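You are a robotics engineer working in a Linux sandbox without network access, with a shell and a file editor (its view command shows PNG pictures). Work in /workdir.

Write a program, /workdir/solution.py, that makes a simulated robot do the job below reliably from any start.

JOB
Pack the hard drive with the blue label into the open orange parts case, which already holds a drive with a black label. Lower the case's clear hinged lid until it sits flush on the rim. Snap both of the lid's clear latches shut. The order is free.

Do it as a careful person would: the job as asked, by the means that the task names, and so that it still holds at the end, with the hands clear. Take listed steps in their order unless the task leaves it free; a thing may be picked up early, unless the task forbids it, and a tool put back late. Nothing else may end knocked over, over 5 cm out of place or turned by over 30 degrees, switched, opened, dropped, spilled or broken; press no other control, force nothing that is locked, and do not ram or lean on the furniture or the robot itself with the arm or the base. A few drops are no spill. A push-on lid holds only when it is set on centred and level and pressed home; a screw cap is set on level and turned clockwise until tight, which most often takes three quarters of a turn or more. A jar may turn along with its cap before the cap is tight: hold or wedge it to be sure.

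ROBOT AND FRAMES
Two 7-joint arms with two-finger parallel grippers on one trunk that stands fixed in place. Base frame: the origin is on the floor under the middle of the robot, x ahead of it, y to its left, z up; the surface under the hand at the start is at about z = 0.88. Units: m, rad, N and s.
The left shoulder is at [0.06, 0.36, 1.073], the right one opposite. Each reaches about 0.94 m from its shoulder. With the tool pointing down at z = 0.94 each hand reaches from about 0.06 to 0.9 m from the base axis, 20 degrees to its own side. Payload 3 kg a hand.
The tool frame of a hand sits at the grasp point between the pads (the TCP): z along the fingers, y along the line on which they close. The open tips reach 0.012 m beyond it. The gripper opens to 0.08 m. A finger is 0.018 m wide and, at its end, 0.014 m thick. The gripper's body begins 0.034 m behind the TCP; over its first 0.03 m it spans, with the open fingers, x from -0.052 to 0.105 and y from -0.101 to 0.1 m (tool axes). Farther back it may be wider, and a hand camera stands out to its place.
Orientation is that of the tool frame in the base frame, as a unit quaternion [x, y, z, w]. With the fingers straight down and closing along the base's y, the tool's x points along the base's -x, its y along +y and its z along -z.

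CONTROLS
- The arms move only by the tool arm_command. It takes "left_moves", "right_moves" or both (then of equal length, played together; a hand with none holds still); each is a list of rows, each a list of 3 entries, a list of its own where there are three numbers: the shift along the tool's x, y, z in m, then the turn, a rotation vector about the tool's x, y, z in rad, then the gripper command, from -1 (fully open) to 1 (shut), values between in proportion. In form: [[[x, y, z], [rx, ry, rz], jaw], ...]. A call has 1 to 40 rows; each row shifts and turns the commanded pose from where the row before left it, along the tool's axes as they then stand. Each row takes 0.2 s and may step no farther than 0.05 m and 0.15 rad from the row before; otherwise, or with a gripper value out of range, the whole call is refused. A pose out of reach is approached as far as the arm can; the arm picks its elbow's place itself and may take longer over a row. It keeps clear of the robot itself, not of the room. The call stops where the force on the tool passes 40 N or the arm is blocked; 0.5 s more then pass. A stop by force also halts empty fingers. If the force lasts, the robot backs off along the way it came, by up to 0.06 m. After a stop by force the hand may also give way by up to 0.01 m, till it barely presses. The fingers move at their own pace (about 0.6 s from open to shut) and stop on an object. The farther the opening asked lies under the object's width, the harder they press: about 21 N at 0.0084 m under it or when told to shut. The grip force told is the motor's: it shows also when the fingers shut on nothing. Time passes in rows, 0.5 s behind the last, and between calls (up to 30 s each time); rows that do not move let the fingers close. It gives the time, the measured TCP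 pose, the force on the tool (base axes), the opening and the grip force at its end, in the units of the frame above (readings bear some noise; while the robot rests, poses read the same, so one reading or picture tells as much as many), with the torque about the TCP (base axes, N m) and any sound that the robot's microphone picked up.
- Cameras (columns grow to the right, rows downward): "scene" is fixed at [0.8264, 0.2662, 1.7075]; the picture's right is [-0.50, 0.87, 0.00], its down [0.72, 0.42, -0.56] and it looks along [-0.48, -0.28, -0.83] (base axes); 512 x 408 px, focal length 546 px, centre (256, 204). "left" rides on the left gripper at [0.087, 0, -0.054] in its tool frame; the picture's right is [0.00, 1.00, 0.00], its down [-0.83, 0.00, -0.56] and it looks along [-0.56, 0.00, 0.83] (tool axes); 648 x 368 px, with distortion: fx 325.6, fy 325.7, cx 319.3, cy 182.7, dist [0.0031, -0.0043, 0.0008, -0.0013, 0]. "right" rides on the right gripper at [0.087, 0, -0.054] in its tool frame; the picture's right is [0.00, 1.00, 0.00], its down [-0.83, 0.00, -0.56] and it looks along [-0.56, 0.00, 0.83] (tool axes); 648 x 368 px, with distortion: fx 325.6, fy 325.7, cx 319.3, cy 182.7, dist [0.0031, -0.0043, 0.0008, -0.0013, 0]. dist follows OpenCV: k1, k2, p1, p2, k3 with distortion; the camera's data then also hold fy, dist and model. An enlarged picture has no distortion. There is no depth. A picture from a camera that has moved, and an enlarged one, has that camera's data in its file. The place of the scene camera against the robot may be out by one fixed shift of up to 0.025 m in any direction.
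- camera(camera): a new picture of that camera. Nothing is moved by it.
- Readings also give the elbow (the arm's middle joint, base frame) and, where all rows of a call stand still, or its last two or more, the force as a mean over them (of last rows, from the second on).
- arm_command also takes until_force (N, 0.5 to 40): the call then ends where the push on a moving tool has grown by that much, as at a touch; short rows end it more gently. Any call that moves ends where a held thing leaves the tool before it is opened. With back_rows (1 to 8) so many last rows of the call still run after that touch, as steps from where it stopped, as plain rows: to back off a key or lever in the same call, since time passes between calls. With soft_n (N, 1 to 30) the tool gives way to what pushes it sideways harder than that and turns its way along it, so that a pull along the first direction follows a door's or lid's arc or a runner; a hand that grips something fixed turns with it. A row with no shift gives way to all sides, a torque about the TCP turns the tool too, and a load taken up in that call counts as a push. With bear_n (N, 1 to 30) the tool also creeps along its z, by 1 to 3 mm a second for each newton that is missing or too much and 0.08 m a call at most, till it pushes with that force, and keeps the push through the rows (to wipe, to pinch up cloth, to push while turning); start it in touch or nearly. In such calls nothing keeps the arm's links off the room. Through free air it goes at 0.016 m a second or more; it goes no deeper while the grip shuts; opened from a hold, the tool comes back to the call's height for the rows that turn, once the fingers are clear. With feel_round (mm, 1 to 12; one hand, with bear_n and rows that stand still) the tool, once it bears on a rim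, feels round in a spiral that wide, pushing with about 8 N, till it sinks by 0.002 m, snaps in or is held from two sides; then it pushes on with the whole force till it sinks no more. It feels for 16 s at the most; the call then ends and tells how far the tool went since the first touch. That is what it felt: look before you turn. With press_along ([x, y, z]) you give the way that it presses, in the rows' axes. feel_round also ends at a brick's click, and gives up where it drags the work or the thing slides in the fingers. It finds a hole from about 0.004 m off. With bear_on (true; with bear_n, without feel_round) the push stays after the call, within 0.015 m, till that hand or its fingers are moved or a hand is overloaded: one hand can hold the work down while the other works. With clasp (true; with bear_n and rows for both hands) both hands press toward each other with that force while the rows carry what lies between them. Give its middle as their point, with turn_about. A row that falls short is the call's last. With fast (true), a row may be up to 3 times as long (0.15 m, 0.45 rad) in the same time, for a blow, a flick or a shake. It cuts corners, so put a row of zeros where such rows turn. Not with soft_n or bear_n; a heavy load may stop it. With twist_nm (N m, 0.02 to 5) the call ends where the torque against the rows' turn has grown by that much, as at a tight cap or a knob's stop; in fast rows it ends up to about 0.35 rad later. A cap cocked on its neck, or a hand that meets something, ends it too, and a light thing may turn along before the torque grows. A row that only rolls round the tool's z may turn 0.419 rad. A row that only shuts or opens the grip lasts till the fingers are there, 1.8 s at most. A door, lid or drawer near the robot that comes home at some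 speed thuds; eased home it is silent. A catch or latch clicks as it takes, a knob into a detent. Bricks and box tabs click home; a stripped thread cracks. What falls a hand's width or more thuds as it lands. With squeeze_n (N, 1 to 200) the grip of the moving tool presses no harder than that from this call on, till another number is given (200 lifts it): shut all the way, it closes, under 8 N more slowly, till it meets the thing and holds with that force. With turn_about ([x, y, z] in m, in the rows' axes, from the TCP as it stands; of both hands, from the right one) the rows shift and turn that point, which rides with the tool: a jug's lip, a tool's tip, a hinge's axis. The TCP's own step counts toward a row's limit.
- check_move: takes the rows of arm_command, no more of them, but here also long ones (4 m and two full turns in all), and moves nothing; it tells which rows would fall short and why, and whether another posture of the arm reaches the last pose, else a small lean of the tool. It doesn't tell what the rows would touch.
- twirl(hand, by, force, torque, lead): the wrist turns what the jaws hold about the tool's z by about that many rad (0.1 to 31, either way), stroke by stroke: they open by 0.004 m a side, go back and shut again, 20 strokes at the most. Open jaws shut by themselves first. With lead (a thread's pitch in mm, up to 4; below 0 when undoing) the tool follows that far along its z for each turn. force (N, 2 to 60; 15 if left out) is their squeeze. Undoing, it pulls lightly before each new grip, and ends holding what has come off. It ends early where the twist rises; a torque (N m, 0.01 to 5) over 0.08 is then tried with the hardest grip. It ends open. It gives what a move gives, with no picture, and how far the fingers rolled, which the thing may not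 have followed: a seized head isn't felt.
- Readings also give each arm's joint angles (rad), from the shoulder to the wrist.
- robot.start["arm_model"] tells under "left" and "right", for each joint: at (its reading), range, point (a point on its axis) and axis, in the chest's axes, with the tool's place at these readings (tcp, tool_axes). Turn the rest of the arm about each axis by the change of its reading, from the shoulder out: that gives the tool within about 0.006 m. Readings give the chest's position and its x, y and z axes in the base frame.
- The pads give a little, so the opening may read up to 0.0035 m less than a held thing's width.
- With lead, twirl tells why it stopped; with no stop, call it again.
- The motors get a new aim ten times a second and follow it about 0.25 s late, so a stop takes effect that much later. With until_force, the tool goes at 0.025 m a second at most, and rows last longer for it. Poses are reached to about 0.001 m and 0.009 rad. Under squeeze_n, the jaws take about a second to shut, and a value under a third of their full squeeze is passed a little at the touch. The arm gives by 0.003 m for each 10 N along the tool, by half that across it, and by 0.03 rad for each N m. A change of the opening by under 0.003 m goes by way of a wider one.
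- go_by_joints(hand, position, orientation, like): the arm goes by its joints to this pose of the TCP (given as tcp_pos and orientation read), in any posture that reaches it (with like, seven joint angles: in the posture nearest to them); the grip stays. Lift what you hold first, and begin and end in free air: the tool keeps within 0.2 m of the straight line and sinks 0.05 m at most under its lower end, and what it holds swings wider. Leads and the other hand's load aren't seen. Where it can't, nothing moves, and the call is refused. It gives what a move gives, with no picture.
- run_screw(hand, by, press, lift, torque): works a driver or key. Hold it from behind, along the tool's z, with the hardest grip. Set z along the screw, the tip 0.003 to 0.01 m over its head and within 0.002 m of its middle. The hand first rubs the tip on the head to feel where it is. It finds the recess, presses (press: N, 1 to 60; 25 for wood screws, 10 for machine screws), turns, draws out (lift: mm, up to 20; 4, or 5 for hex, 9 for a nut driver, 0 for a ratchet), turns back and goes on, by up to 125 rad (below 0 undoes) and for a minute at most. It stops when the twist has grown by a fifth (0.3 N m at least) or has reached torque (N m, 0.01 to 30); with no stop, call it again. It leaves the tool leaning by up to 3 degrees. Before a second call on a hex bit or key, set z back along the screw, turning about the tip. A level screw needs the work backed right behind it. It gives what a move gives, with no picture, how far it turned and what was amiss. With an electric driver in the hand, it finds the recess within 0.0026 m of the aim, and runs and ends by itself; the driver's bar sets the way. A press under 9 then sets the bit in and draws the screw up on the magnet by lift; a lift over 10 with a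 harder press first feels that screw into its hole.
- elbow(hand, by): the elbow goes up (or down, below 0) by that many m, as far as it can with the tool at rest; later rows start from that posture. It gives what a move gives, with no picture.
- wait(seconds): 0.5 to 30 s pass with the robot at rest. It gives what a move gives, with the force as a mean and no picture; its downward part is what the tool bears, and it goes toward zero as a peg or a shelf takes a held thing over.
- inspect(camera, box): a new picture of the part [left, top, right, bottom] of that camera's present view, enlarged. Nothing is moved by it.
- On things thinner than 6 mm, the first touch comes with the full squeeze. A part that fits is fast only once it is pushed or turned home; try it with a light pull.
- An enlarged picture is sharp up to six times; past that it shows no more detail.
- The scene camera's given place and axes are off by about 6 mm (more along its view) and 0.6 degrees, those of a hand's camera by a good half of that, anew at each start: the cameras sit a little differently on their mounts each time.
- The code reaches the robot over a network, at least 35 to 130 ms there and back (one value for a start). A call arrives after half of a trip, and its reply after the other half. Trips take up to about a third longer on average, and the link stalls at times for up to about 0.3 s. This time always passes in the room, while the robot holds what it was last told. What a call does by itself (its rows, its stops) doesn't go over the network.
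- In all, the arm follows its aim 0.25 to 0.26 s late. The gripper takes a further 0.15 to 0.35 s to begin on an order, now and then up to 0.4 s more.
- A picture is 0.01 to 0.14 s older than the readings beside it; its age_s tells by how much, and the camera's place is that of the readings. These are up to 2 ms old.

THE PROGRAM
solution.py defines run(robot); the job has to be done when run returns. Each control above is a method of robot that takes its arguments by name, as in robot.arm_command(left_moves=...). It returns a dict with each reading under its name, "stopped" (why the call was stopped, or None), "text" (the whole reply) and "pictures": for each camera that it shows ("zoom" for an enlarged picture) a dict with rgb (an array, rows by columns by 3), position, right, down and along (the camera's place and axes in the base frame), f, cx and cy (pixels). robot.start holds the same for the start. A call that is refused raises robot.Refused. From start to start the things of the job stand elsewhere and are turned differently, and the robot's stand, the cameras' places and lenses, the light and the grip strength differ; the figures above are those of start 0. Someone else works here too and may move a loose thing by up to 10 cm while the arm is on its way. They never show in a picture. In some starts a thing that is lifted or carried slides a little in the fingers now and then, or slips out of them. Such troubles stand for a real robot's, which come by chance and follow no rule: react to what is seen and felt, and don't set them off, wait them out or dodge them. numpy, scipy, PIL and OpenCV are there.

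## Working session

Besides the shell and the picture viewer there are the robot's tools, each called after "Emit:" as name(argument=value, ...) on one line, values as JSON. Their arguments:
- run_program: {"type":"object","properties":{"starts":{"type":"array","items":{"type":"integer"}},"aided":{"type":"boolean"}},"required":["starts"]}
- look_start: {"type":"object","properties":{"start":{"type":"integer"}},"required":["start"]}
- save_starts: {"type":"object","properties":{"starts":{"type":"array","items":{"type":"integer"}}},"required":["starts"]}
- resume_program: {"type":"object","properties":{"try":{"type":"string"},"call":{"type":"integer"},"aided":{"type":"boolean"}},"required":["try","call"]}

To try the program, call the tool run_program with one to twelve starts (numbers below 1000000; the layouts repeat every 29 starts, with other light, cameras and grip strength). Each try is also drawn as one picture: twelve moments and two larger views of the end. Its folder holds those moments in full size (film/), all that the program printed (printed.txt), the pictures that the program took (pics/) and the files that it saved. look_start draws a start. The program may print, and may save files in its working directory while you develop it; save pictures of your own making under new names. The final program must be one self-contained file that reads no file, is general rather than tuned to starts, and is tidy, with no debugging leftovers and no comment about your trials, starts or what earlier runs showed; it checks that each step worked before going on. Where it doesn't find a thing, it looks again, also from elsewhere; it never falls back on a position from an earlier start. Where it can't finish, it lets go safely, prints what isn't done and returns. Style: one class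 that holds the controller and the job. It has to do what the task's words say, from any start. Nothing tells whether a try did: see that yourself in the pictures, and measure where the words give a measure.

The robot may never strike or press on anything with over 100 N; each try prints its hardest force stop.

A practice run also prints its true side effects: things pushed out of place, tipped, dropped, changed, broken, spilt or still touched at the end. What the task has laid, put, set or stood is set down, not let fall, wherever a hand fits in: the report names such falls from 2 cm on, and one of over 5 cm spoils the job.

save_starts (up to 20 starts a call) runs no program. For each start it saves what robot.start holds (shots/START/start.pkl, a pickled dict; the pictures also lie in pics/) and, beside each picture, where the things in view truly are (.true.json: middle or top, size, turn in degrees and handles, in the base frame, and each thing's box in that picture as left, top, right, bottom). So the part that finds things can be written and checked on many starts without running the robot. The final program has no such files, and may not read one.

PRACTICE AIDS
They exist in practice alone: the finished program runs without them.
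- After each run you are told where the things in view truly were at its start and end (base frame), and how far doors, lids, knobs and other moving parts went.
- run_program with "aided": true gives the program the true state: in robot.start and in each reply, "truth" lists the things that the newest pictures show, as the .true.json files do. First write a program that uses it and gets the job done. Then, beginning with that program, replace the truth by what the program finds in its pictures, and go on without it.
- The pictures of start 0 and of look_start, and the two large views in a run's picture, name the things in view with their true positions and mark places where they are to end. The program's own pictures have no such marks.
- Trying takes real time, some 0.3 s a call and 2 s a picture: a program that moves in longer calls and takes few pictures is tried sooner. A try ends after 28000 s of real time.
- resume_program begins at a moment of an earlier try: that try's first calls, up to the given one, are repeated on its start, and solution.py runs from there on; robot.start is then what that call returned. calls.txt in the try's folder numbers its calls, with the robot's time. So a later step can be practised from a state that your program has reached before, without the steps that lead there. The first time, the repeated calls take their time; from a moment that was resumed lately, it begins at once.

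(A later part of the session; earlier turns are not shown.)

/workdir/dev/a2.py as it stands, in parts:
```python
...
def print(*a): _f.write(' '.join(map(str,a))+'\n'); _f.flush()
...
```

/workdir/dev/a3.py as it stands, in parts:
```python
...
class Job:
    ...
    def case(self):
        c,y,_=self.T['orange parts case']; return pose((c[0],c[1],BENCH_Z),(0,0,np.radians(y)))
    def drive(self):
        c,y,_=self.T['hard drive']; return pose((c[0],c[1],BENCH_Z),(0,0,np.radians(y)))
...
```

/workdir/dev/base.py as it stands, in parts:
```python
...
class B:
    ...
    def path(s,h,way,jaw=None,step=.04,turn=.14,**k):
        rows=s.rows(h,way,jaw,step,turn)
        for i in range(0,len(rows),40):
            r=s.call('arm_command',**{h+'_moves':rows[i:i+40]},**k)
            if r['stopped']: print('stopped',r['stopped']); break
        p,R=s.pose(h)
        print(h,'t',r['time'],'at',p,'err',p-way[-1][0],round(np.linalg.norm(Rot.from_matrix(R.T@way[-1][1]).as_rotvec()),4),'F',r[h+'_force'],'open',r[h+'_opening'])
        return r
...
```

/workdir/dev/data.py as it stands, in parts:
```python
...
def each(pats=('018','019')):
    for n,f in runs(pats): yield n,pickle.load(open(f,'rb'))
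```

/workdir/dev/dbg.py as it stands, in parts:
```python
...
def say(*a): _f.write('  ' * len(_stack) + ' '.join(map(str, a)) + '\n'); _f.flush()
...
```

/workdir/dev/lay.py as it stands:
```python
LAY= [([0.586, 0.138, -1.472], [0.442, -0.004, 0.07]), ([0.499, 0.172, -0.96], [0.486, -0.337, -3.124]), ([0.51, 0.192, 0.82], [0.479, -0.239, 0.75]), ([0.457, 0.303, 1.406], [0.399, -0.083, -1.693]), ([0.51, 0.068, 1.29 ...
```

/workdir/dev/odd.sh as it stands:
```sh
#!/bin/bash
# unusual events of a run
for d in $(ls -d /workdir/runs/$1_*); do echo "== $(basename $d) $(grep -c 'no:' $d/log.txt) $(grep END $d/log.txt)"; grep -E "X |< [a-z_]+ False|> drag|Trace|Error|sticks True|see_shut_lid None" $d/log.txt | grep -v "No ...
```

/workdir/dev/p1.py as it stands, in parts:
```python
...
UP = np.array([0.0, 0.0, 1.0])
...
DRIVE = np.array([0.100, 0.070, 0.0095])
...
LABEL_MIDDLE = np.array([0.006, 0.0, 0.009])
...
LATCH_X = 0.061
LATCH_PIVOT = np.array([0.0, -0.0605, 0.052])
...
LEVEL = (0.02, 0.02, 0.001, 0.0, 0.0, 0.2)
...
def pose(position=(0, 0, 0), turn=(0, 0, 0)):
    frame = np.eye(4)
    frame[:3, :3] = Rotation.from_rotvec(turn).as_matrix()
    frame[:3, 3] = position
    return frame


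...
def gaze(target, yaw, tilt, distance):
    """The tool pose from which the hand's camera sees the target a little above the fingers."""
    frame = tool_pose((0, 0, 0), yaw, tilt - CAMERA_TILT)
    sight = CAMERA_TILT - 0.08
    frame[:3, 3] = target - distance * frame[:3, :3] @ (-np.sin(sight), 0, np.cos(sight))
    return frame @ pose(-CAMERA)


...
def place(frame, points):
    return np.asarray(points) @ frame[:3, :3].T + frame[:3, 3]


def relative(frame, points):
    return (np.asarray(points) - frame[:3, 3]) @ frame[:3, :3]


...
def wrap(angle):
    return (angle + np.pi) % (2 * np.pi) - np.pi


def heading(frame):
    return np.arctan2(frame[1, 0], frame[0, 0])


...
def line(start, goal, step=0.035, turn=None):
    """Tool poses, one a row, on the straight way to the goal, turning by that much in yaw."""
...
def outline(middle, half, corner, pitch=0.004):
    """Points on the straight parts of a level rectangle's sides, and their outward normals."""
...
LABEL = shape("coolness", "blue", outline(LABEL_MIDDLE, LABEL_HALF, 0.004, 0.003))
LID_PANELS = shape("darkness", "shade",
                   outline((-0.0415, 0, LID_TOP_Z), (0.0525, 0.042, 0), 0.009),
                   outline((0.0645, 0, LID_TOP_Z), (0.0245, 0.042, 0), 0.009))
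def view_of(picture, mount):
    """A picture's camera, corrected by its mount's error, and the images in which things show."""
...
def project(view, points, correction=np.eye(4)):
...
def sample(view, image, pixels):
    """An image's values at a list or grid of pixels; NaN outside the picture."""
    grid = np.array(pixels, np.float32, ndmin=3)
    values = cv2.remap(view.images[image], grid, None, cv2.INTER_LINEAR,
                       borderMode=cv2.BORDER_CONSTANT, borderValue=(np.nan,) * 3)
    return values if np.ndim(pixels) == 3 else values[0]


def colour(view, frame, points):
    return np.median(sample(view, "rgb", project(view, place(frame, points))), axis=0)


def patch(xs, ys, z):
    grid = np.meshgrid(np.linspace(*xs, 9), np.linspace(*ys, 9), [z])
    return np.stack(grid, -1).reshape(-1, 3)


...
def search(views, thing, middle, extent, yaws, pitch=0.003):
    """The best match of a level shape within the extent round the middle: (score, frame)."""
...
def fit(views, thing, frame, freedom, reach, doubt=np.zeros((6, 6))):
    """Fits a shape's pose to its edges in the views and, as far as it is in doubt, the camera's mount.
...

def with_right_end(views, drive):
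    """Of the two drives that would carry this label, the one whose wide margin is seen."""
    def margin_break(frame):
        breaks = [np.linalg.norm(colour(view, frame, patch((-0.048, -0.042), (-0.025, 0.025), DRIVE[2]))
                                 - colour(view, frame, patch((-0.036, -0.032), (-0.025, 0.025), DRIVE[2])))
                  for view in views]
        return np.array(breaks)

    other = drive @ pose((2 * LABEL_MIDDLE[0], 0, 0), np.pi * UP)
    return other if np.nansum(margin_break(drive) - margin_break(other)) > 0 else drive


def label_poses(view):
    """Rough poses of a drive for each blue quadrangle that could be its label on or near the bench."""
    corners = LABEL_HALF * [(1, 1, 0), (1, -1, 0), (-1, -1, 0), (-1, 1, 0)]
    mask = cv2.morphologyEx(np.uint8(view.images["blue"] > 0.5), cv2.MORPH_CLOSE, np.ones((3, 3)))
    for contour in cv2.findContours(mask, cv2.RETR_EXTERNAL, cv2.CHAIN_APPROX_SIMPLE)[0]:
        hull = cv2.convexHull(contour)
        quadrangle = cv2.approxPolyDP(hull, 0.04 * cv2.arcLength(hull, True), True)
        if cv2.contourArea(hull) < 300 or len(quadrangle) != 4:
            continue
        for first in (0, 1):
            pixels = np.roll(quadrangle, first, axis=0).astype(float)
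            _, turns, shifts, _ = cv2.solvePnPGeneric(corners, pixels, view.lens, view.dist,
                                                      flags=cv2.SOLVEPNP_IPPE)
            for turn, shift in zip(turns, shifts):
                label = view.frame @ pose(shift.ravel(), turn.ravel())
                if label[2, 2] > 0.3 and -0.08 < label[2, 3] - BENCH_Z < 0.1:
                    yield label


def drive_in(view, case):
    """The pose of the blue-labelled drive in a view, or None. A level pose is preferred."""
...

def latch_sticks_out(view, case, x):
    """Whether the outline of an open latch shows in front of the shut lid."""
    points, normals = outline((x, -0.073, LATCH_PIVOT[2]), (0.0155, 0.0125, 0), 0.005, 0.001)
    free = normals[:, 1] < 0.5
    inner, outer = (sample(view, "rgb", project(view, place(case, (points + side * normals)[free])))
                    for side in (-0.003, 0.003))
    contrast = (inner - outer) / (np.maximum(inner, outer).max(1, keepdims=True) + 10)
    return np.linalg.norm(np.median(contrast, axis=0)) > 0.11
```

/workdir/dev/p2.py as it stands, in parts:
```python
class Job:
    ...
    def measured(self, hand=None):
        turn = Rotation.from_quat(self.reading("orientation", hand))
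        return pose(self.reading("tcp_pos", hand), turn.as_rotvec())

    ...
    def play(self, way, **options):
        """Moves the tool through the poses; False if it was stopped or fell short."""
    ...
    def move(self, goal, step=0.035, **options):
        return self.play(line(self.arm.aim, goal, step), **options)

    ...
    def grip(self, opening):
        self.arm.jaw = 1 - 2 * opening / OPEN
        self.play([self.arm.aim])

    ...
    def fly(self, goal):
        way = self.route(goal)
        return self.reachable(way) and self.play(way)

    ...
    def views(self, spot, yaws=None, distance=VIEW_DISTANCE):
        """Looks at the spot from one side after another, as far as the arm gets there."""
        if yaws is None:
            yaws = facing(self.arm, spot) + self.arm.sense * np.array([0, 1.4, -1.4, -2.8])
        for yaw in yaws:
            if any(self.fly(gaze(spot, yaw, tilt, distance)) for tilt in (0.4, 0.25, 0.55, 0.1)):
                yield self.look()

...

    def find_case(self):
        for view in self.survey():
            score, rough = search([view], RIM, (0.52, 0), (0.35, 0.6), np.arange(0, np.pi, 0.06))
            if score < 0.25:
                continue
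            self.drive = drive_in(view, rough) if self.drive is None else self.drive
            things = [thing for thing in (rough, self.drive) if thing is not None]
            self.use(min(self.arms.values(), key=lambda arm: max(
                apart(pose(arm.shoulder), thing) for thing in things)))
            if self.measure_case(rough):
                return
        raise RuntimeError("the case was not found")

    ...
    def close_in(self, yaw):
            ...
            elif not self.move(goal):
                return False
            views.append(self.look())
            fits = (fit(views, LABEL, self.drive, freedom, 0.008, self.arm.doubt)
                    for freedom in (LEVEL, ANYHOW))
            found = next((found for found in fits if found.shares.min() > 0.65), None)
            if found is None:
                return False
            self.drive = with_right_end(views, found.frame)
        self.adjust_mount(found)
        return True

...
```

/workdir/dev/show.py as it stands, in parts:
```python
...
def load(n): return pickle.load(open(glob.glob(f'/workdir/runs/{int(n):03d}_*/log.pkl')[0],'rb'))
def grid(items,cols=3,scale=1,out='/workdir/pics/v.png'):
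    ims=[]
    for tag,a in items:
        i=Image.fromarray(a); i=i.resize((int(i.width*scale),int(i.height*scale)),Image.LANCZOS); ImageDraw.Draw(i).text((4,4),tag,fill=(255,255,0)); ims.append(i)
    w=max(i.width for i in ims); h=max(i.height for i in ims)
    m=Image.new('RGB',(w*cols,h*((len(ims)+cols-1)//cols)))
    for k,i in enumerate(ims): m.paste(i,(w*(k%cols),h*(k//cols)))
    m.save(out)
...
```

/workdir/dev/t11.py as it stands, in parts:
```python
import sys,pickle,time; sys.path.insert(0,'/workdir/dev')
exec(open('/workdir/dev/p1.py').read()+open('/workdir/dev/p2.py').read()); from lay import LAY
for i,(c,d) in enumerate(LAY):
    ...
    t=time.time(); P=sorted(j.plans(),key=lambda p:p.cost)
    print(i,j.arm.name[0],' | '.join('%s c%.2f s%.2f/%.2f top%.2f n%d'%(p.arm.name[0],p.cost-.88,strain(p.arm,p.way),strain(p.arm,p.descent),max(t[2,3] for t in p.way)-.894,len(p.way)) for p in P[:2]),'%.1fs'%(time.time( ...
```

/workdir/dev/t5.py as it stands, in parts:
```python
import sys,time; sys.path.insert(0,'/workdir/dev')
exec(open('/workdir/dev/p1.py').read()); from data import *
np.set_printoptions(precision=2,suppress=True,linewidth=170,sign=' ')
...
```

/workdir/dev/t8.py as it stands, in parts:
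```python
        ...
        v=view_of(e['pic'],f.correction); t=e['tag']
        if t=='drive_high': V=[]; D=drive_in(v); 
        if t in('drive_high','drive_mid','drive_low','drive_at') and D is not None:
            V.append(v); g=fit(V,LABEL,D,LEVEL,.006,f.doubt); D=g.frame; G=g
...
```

```bash
cd /workdir; sed -i "s/grep -v \"None \\\\\[\\\\\] click\"/grep -v ' click'/" dev/odd.sh; grep -E "fit (blue|orange)|touch 0|< choose_plan" runs/021_start48/log.txt | sed -n 4,32p | cut -c1-100; echo; grep -vE "^ *>|fit shade" runs/021_start52/log.txt | sed 's/q \[[^]]*\]//' | sed -n 6,75p | cut -c1-110 | grep -v "fit blue \[1. 1"; grep -E "no:|choose_fork|> .*" runs/021_start57/log.txt | cut -c1-100 | grep -B1 "no:" | head -24
python - <<'E'
import sys,pickle; sys.path.insert(0,'dev'); from show import grid
it=[]
L=pickle.load(open('runs/021_start48/log.pkl','rb')); it+=[('48 '+e['tag'],e['pic']['rgb']) for e in L if 'lower_drive' in e['tag']][::2]
L=pickle.load(open('runs/021_start52/log.pkl','rb')); it+=[('52 '+e['tag'],e['pic']['rgb']) for e in L if 'find_drive' in e['tag'] or 'see_shut' in e['tag']]
grid(it,3,.9)
E
```

```text
< choose_plan plan right yaw -3.00 cost 1.17 strain 0.51 top 0.220 n 31 q [ 0.2  0.   0.5  1.8 -0.1 
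  fit blue [1. 1.] [0.493 -0.212 -0.0005 8 t0]
  fit blue [1. 1. 1.] [0.493 -0.212 -0.0007 8 t0]
  < touch 0.0005 q [ 0.1  0.1  0.2  2.4  0.   0.8 -3. ]
  fit blue [1. 1. 1. 1.] [0.493 -0.212 -0.0008 8 t0]
    fit blue [1.] [0.502 0.012 0.0587 38 t0]
    fit orange [0.32] [0.486 0.027 0.0006 127 t0]
    < touch 0.0318 q [ 0.3  0.4  0.4  1.9 -0.2  1.1 -3. ]
    fit blue [1.] [0.502 0.012 0.0590 37 t1]
    fit orange [0.34] [0.486 0.027 0.0004 127 t0]
    < touch 0.0308 q [ 0.3  0.4  0.4  1.9 -0.2  1.1 -3. ]
  < touch 0.0004 q [ 0.   0.2  0.3  2.3 -0.   0.9 -3. ]
    fit orange [1.] [0.487 0.027 0.0009 127 t0]
< choose_plan plan right yaw -3.00 cost 1.17 strain 0.51 top 0.221 n 31 q [-0.1 -0.3  0.4  2.1  0.1 
  fit blue [1. 1.] [0.507 -0.216 -0.0008 8 t0]
  fit blue [1. 1. 1.] [0.507 -0.216 -0.0008 8 t0]
  < touch 0.0007 q [ 0.3  0.2  0.   2.3  0.   0.8 -3. ]
  fit blue [1.   1.   1.   0.79] [0.507 -0.216 -0.0008 8 t0]
    fit blue [0.79] [0.500 0.011 0.0585 37 t0]
    fit orange [0.35] [0.486 0.027 0.0004 127 t0]
    < touch 0.0318 q [ 0.5  0.4  0.3  1.9 -0.1  1.1 -3. ]
    fit blue [1.] [0.502 0.014 0.0582 37 t1]
    fit orange [0.32] [0.486 0.027 0.0003 127 t0]
    < touch 0.0304 q [ 0.4  0.4  0.3  1.9 -0.1  1.1 -3. ]
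  < touch 0.0012 q [ 0.2  0.2  0.1  2.3  0.   0.9 -3. ]
    fit orange [1.] [0.487 0.027 0.0009 127 t0]
< choose_plan plan right yaw -3.01 cost 1.17 strain 0.51 top 0.221 n 30 q [ 0.1 -0.2  0.2  2.   0.  
  fit blue [1. 1.] [0.519 -0.215 -0.0006 8 t0]
  fit blue [1. 1. 1.] [0.519 -0.215 -0.0009 8 t0]

< choose_plan plan right yaw 0.94 cost 1.16 strain 0.41 top 0.220 n 27 
  < touch 0.0007 
< close_in True  drive [0.492 -0.217 -0.0009 54 t0]
< grasp True 
  X arm_command 38.3 stopped in row 9 (right hand): the held thing left the tool; the commanded pose is now th
< carry False 
< find_drive None  drive [0.488 -0.211 -0.0000 44 t0]
< choose_plan plan right yaw 0.77 cost 1.16 strain 0.44 top 0.220 n 27 
  < touch 0.0007 
< close_in True  drive [0.489 -0.211 -0.0006 44 t0]
< grasp True 
  X arm_command 60.7 stopped in row 10 (right hand): the held thing left the tool; the commanded pose is now t
< carry False 
< find_drive None  drive [0.487 -0.211 -0.0000 44 t0]
< choose_plan plan right yaw 0.77 cost 1.16 strain 0.44 top 0.220 n 27 
  < touch 0.0007 
< close_in True  drive [0.488 -0.211 -0.0005 44 t0]
< grasp True 
    fit blue [1.] [0.468 0.066 0.0558 -11 t0]
    fit orange [0.49] [0.467 0.046 0.0002 -101 t0]
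    < touch -0.0010 
  < lower_drive True  drive [0.488 -0.211 -0.0005 44 t0]
< carry True 
< find_drive None  drive [0.470 0.066 0.0134 -11 t0]
    fit orange [0.87] [0.466 0.046 0.0003 -101 t0]
  < follow_case True  case [0.466 0.046 0.0003 -101 t0]
< choose_fork (-0.061, 1) 
< lower_lid None 
< see_shut_lid view  case [0.469 0.046 0.0002 -102 t0]
  < touch -0.0004 
< press_lid True 
  X arm_command 145.0  [] click
< snap True 
  X arm_command 152.3  [] click
< snap True 
< see_shut_lid view  case [0.470 0.047 0.0003 -102 t0]
sticks True
sticks False
< snap False 
< see_shut_lid view  case [0.478 0.043 0.0004 -104 t0]
sticks False
sticks False
END 178.0 cpu 3.5 pics 25
    > measure_case [0.461 0.247 -0.0001 -99 t0] t=76.1 r
      no: (row 21: the arm is stretched; short by 0.005 m and 0.0 rad; no clear posture reaches the 
      no: (row 19: the arm is stretched; short by 0.009 m and 0.017 rad; no clear posture reaches th
      no: (row 5: the arm is stretched; short by 0.003 m and 0.07 rad; another posture of the arm re
      no: (row 4: the arm is stretched; short by 0.002 m and 0.07 rad; another posture of the arm re
      no: (row 7: the arm is stretched; short by 0.005 m and 0.122 rad; another posture of the arm r
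      no: (row 4: the arm is stretched; short by 0.003 m and 0.07 rad; no clear posture reaches the 
      no: (row 4: the arm is stretched; short by 0.003 m and 0.105 rad; another posture of the arm r
      no: (row 5: the arm is stretched; short by 0.001 m and 0.122 rad; another posture of the arm r
      no: (row 5: the arm is stretched; short by 0.003 m and 0.105 rad; no clear posture reaches the
      no: (row 5: the arm is stretched; short by 0.002 m and 0.07 rad; another posture of the arm re
--
> see_shut_lid t=119.4 r
  no: (row 5: the arm is stretched; short by 0.009 m and 0.0 rad; no clear posture reaches the l
  no: (row 4: the arm is stretched; short by 0.035 m and 0.105 rad; no clear posture reaches the
--
> see_shut_lid t=150.8 r
  no: (row 5: the arm is stretched; short by 0.008 m and 0.0 rad; no clear posture reaches the l
  no: (row 4: the arm is stretched; short by 0.036 m and 0.105 rad; no clear posture reaches the
```

View /workdir/pics/v.png

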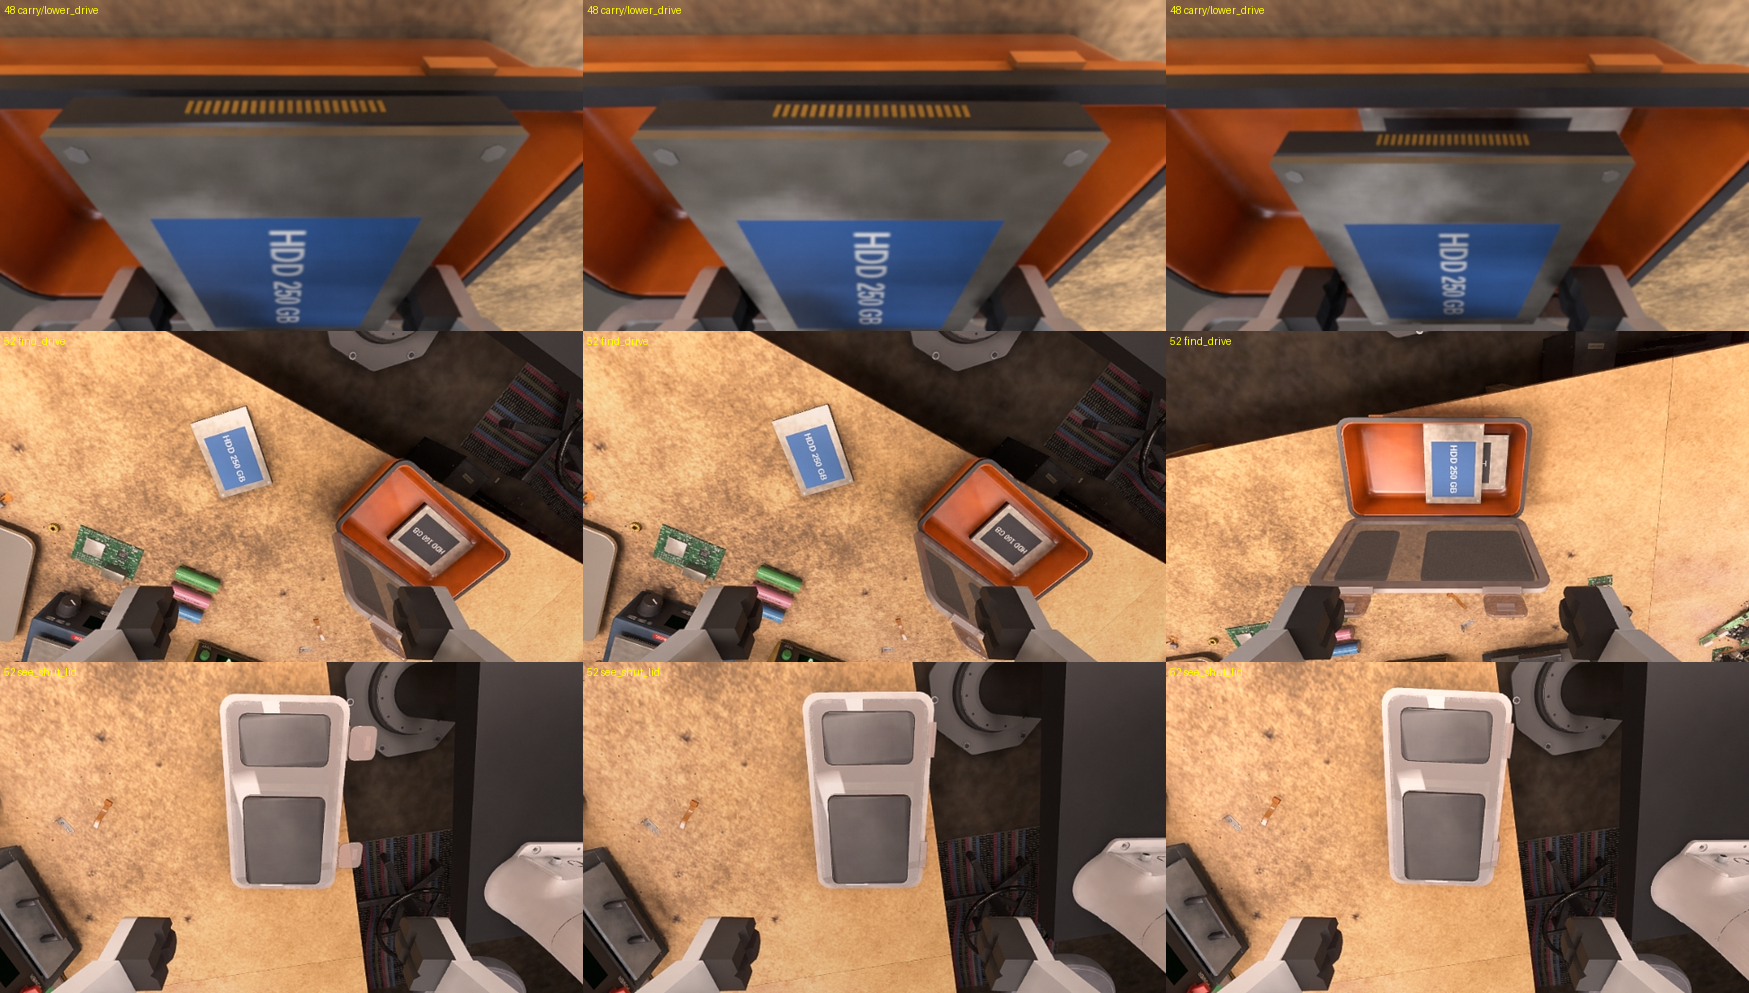

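```bash
cd /workdir; cat > dev/t12.py <<'E'
import sys; sys.path.insert(0,'/workdir/dev')
from t5 import *; from lay import LAY
FAR=pose((5,5,0))
def edge(view,drive,side):
    xs=LABEL_MIDDLE[0]+side*(0.044+np.linspace(-.003,.003,7))
    pts=np.stack(np.meshgrid(xs,np.linspace(-.022,.022,15),[DRIVE[2]],indexing='ij'),-1)[:,:,0]
    prof=np.median(np.log(sample(view,'rgb',project(view,place(drive,pts)))+30),axis=1)
    return np.linalg.norm(prof[2:]-prof[:-2],axis=1).max()
def old(view,drive,side):
    f=drive if side<0 else drive@pose((2*LABEL_MIDDLE[0],0,0),np.pi*UP)
    return np.linalg.norm(colour(view,f,patch((-.048,-.042),(-.025,.025),DRIVE[2]))-colour(view,f,patch((-.036,-.032),(-.025,.025),DRIVE[2])))
for name,L in each(sys.argv[1:] or ('018','019','020','021')):
    k=int(name.split('start')[1])%29; yaw=LAY[k][1][2]; out=[]; D=None
    for e in L:
        t=e['tag']
        if not(t in('survey','drive_high','drive_mid','drive_low','drive_at','close_in','find_case')): continue
        v=view_of(e['pic'],np.eye(4)); d=drive_in(v,FAR)
        if d is None:
            if D is None: continue
            g=fit([v],LABEL,D,(.005,.005,.005,.01,.01,.02),.012)
            if g.shares[0]<.7: continue
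            d=g.frame
        if np.cos(heading(d)-yaw)<0: d=d@pose((2*LABEL_MIDDLE[0],0,0),np.pi*UP)
        D=d; out.append('%.2f/%.2f'%(edge(v,d,1),edge(v,d,-1))+('!' if old(v,d,1)<old(v,d,-1) else '')+('#' if edge(v,d,1)<edge(v,d,-1) else ''))
    print(name[9:],*out[:7])
E
python dev/t12.py
```

```text
1 0.41/0.02 0.84/0.06 1.50/0.03 0.88/0.07 0.58/0.08
2 0.30/0.06 0.67/0.05 0.63/0.07 0.10/0.07! 0.70/0.05 0.67/0.07 0.10/0.06!
4 0.73/0.02 0.73/0.05 0.61/0.08 0.06/0.07# 0.65/0.04 0.45/0.08 0.08/0.02
5 0.53/0.04 0.68/0.05 0.66/0.02 0.20/0.04 nan/0.03
6 0.62/0.02 0.63/0.05 1.57/0.03 0.79/0.02 0.53/0.06 0.73/0.04 1.71/0.02
7 0.60/0.03 0.16/0.04 0.29/0.15 0.55/0.10 0.12/0.12
8 0.08/0.03 1.00/0.07 1.80/0.06 0.86/0.03 0.54/0.02
9 0.43/0.01 0.95/0.06 1.54/0.05 0.90/0.02 0.52/0.06
11 0.15/0.03 0.35/0.06 0.25/0.07 0.78/0.05 0.79/0.04
15 0.43/0.03 0.71/0.04 0.21/0.09! 0.29/0.03 0.13/0.03
16 1.07/0.01 0.55/0.06 0.55/0.04 0.11/0.03 0.82/0.06 0.57/0.03 0.16/0.05
22 0.29/0.03 0.97/0.06 1.73/0.07 1.11/0.01 0.67/0.02 0.02/0.81!# 0.07/0.67!#
25 0.75/0.01 0.88/0.05 1.69/0.03 0.84/0.05 0.45/0.09
6 0.52/0.03 0.13/0.01 0.20/0.11 0.20/0.10! 0.40/0.08
8 0.06/0.03 0.97/0.04 1.19/0.03 0.66/0.03 0.96/0.02 1.24/0.03 0.98/0.03
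15 0.51/0.03 0.78/0.07 0.15/0.06 0.30/0.02 0.20/0.03
32 0.52/0.03 0.64/0.03 0.17/0.04 0.27/0.05 nan/0.04
36 0.43/0.01 0.15/0.01 0.28/0.17 0.51/0.06 0.09/0.12#
37 0.07/0.03 0.21/0.07 0.21/0.07 1.33/0.03 nan/0.05 0.95/0.05 0.44/0.04
38 0.61/0.02 1.18/0.08 1.31/0.01 0.95/0.02 0.49/0.04
41 0.50/0.03 0.83/0.04 0.99/0.03 1.05/0.05 0.56/0.04
42 0.79/0.02 0.66/0.03 0.42/0.09 0.31/0.01 nan/0.02
45 1.07/0.01 1.15/0.05 1.03/0.03 0.94/0.05 0.33/0.06
47 1.02/0.03 0.31/0.05 0.21/0.05 0.20/0.03 nan/0.04
48 0.42/0.02 0.28/0.09! 0.43/nan 0.17/0.07 nan/0.10 0.29/0.09! 0.33/0.05
52 0.57/0.03 0.68/0.07 0.42/0.07 0.31/0.06 nan/0.03 0.62/0.07 0.23/0.06
54 0.48/0.01 0.74/0.05 nan/0.01 0.86/0.03 0.82/0.08
57 0.64/0.02 0.87/0.03 1.20/0.04 0.90/0.04 1.15/0.03 0.98/0.03 0.51/0.06
```

```bash
cd /workdir; python - <<'E'
s=open('dev/p1.py').read()
def rep(a,b,new):
    global s
    i=s.index(a); j=s.index(b,i) if b else len(s); s=s[:i]+new+s[j:]
rep('def with_right_end(','def label_poses(','''def with_right_end(views, drive):
    """The label lies off the drive's middle: of the two drives that would carry it, the one whose
    nearer end shows as a sharp edge."""
    strip = patch(DRIVE[0] / 2 + np.array([-0.003, 0.003]), (-0.022, 0.022), DRIVE[2])

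    def sharpness(view, frame):
        colours = sample(view, "rgb", project(view, place(frame, strip))).reshape(9, 9, 3)
        profile = np.median(np.log(colours + 30), axis=0)
        return np.linalg.norm(profile[3:] - profile[:-3], axis=1).max()

    other = drive @ pose((2 * LABEL_MIDDLE[0], 0, 0), np.pi * UP)
    votes = [sharpness(view, other) - sharpness(view, drive) for view in views]
    return other if np.nansum(votes) > 0 else drive


''')
rep('def latch_sticks_out(',None,'''def latch_sticks_out(view, case, x):
    """Whether all three free sides of an open latch show in front of the shut lid."""
    points, normals = outline((x, -0.073, LATCH_PIVOT[2]), (0.0155, 0.0125, 0), 0.005, 0.001)
    inner, outer = (np.log(sample(view, "rgb", project(view, place(case, points + way * normals))) + 30)
                    for way in (-0.003, 0.003))
    sides = normals[:, 0] > 0.5, normals[:, 0] < -0.5, normals[:, 1] < -0.5
    return all(np.linalg.norm(np.median((inner - outer)[side], axis=0)) > 0.08 for side in sides)


''')
open('dev/p1.py','w').write(s)
s=open('dev/p2.py').read()
s=s.replace('''            if any(self.fly(gaze(spot, yaw, tilt, distance)) for tilt in (0.4, 0.25, 0.55, 0.1)):
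''','''            if any(self.fly(gaze(spot, yaw, tilt, distance * share))
                   for share, tilt in product((1, 0.82), (0.4, 0.25, 0.55, 0.1))):
''')
open('dev/p2.py','w').write(s)
E
cat > dev/t13.py <<'E'
import sys; sys.path.insert(0,'/workdir/dev')
from t5 import *; from lay import LAY
def steps(view,case,x):
    points, normals = outline((x, -0.073, LATCH_PIVOT[2]), (0.0155, 0.0125, 0), 0.005, 0.001)
    inner, outer = (np.log(sample(view, "rgb", project(view, place(case, points + way * normals))) + 30) for way in (-0.003, 0.003))
    sides = normals[:, 0] > 0.5, normals[:, 0] < -0.5, normals[:, 1] < -0.5
    return min(np.linalg.norm(np.median((inner - outer)[side], axis=0)) for side in sides)
op=[];cl=[];bad=0;n=0
for name,L in each(('018','019','020','021')):
    k=int(name.split('start')[1])%29; c=LAY[k][0]; first=True
    for e in L:
        if e['tag'] in('closed','end','see_shut_lid'):
            v=view_of(e['pic'],np.eye(4)); sc,C=search([v],LID_PANELS,c[:2],(.1,.1),c[2]+np.arange(-.3,.3,.04)); g=fit([v],LID_PANELS,C,LEVEL,.006)
            (op if first else cl).extend(steps(v,g.frame,x) for x in(-LATCH_X,LATCH_X)); first=False
        if e['tag'] in('drive_high','close_in') and k!=22:
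            v=view_of(e['pic'],np.eye(4)); d=drive_in(v,pose((5,5,0)))
            if d is not None: n+=1; bad+=np.cos(heading(d)-LAY[k][1][2])<0
print('open',np.sort(op)[:12],'\nshut',np.sort(cl)[-12:],'\nwrong end in single views',bad,'of',n)
E
python dev/t13.py
```

```text
open [ 0.06  0.07  0.09  0.09  0.11  0.12  0.12  0.12  0.13  0.14  0.15  0.16] 
shut [ 0.04  0.04  0.04  0.04  0.04  0.04  0.05  0.05  0.05  0.06  0.07  0.07] 
wrong end in single views 6 of 94
```

```bash
cd /workdir; cat > dev/t14.py <<'E'
import sys; sys.path.insert(0,'/workdir/dev')
from t5 import *; from lay import LAY
strip = patch(DRIVE[0] / 2 + np.array([-0.003, 0.003]), (-0.022, 0.022), DRIVE[2])
def sharpness(view, frame):
    colours = sample(view, "rgb", project(view, place(frame, strip))).reshape(9, 9, 3)
    profile = np.median(np.log(colours + 30), axis=0)
    return np.linalg.norm(profile[3:] - profile[:-3], axis=1).max()
for name,L in each(('018','019','020','021')):
    k=int(name.split('start')[1])%29
    for i,e in enumerate(L):
        if e['tag'] in('drive_high','close_in') and k!=22:
            v=view_of(e['pic'],np.eye(4)); d=drive_in(v,pose((5,5,0)))
            if d is not None and np.cos(heading(d)-LAY[k][1][2])<0: print(name,i,'h %.3f'%(e['tool'][2,3]-.88),sharpness(v,d),sharpness(v,d@pose((.012,0,0),np.pi*UP)),d[:3,3],d[2,2])
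E
python dev/t14.py
```

```text
021_start36 8 h 0.014 0.12544993 0.097188346 [ 0.36 -0.21  0.88] 1.0
021_start42 8 h 0.014 0.015785703 nan [ 0.52 -0.39  0.88] 1.0
021_start48 6 h 0.109 nan 0.4326012 [ 0.5  -0.21  0.88] 1.0
021_start52 8 h 0.014 0.04626255 nan [ 0.5  -0.21  0.88] 0.9999999999999999
021_start52 13 h 0.014 0.06788101 nan [ 0.5  -0.2   0.88] 1.0
021_start52 18 h 0.014 0.06176547 nan [ 0.5  -0.2   0.88] 1.0
```

```bash
cd /workdir; sed -i 's/self.drive = with_right_end(views, found.frame)/self.drive = with_right_end(views[:3], found.frame)/' dev/p2.py
cat > dev/hook.py <<'E'

def _hook(job):
    used = set()
    def layout(): return int(np.argmin([np.hypot(c[0] - job.case[0, 3], c[1] - job.case[1, 3]) + abs(wrap(c[2] - heading(job.case))) for c, d in LAY]))
    carry, lower_lid, snap = job.carry, job.lower_lid, job.snap
    def my_carry(way):
        sc = SCENARIO.get(layout())
        if not isinstance(sc, float) or 'drop' in used: return carry(way)
        used.add('drop')
        fine = [t for a, b in zip(way, way[1:]) for t in line(a, b, .005)]
        d = np.array([(abs(relative(job.case, (t @ job.held)[:3, 3]))[:2] - (.105, .062)).max() for t in fine])
        k = int(np.argmax(d < sc)) if (d < sc).any() else len(fine) - 1
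        job.move(way[0]); job.play(fine[:k][::-3][::-1] + [fine[k]])
        say('DROP at', relative(job.case, (job.measured() @ job.held)[:3, 3])); job.grip(.08); return False
    def my_lid(degrees, x, side):
        if SCENARIO.get(layout()) != 'lid' or 'lid' in used: return lower_lid(degrees, x, side)
        used.add('lid'); play = job.play; n = [0]
        def failing(way, **o):
            if len(way) == 17 and not n[0] and 'until_force' not in o: n[0] = 1; play(way[:11]); say('SPOIL lid'); return False
            return play(way, **o)
        job.play = failing; lower_lid(degrees, x, side); job.play = play
    def my_snap(x):
        if SCENARIO.get(layout()) != 'lid' or 'snap' in used: return snap(x)
        used.add('snap'); say('SPOIL snap'); return False
    job.carry, job.lower_lid, job.snap = my_carry, my_lid, my_snap
E
echo 'SCENARIO={6:0.0,7:0.05,12:-0.045,1:0.0,4:0.02,5:-0.02,11:-0.1,10:"lid"}' > dev/sc.py
cat dev/p1.py dev/p2.py dev/dbg.py dev/lay.py dev/sc.py dev/hook.py > solution.py; python -c "import solution"; rm -f log.txt
```

```text
(no output)
```

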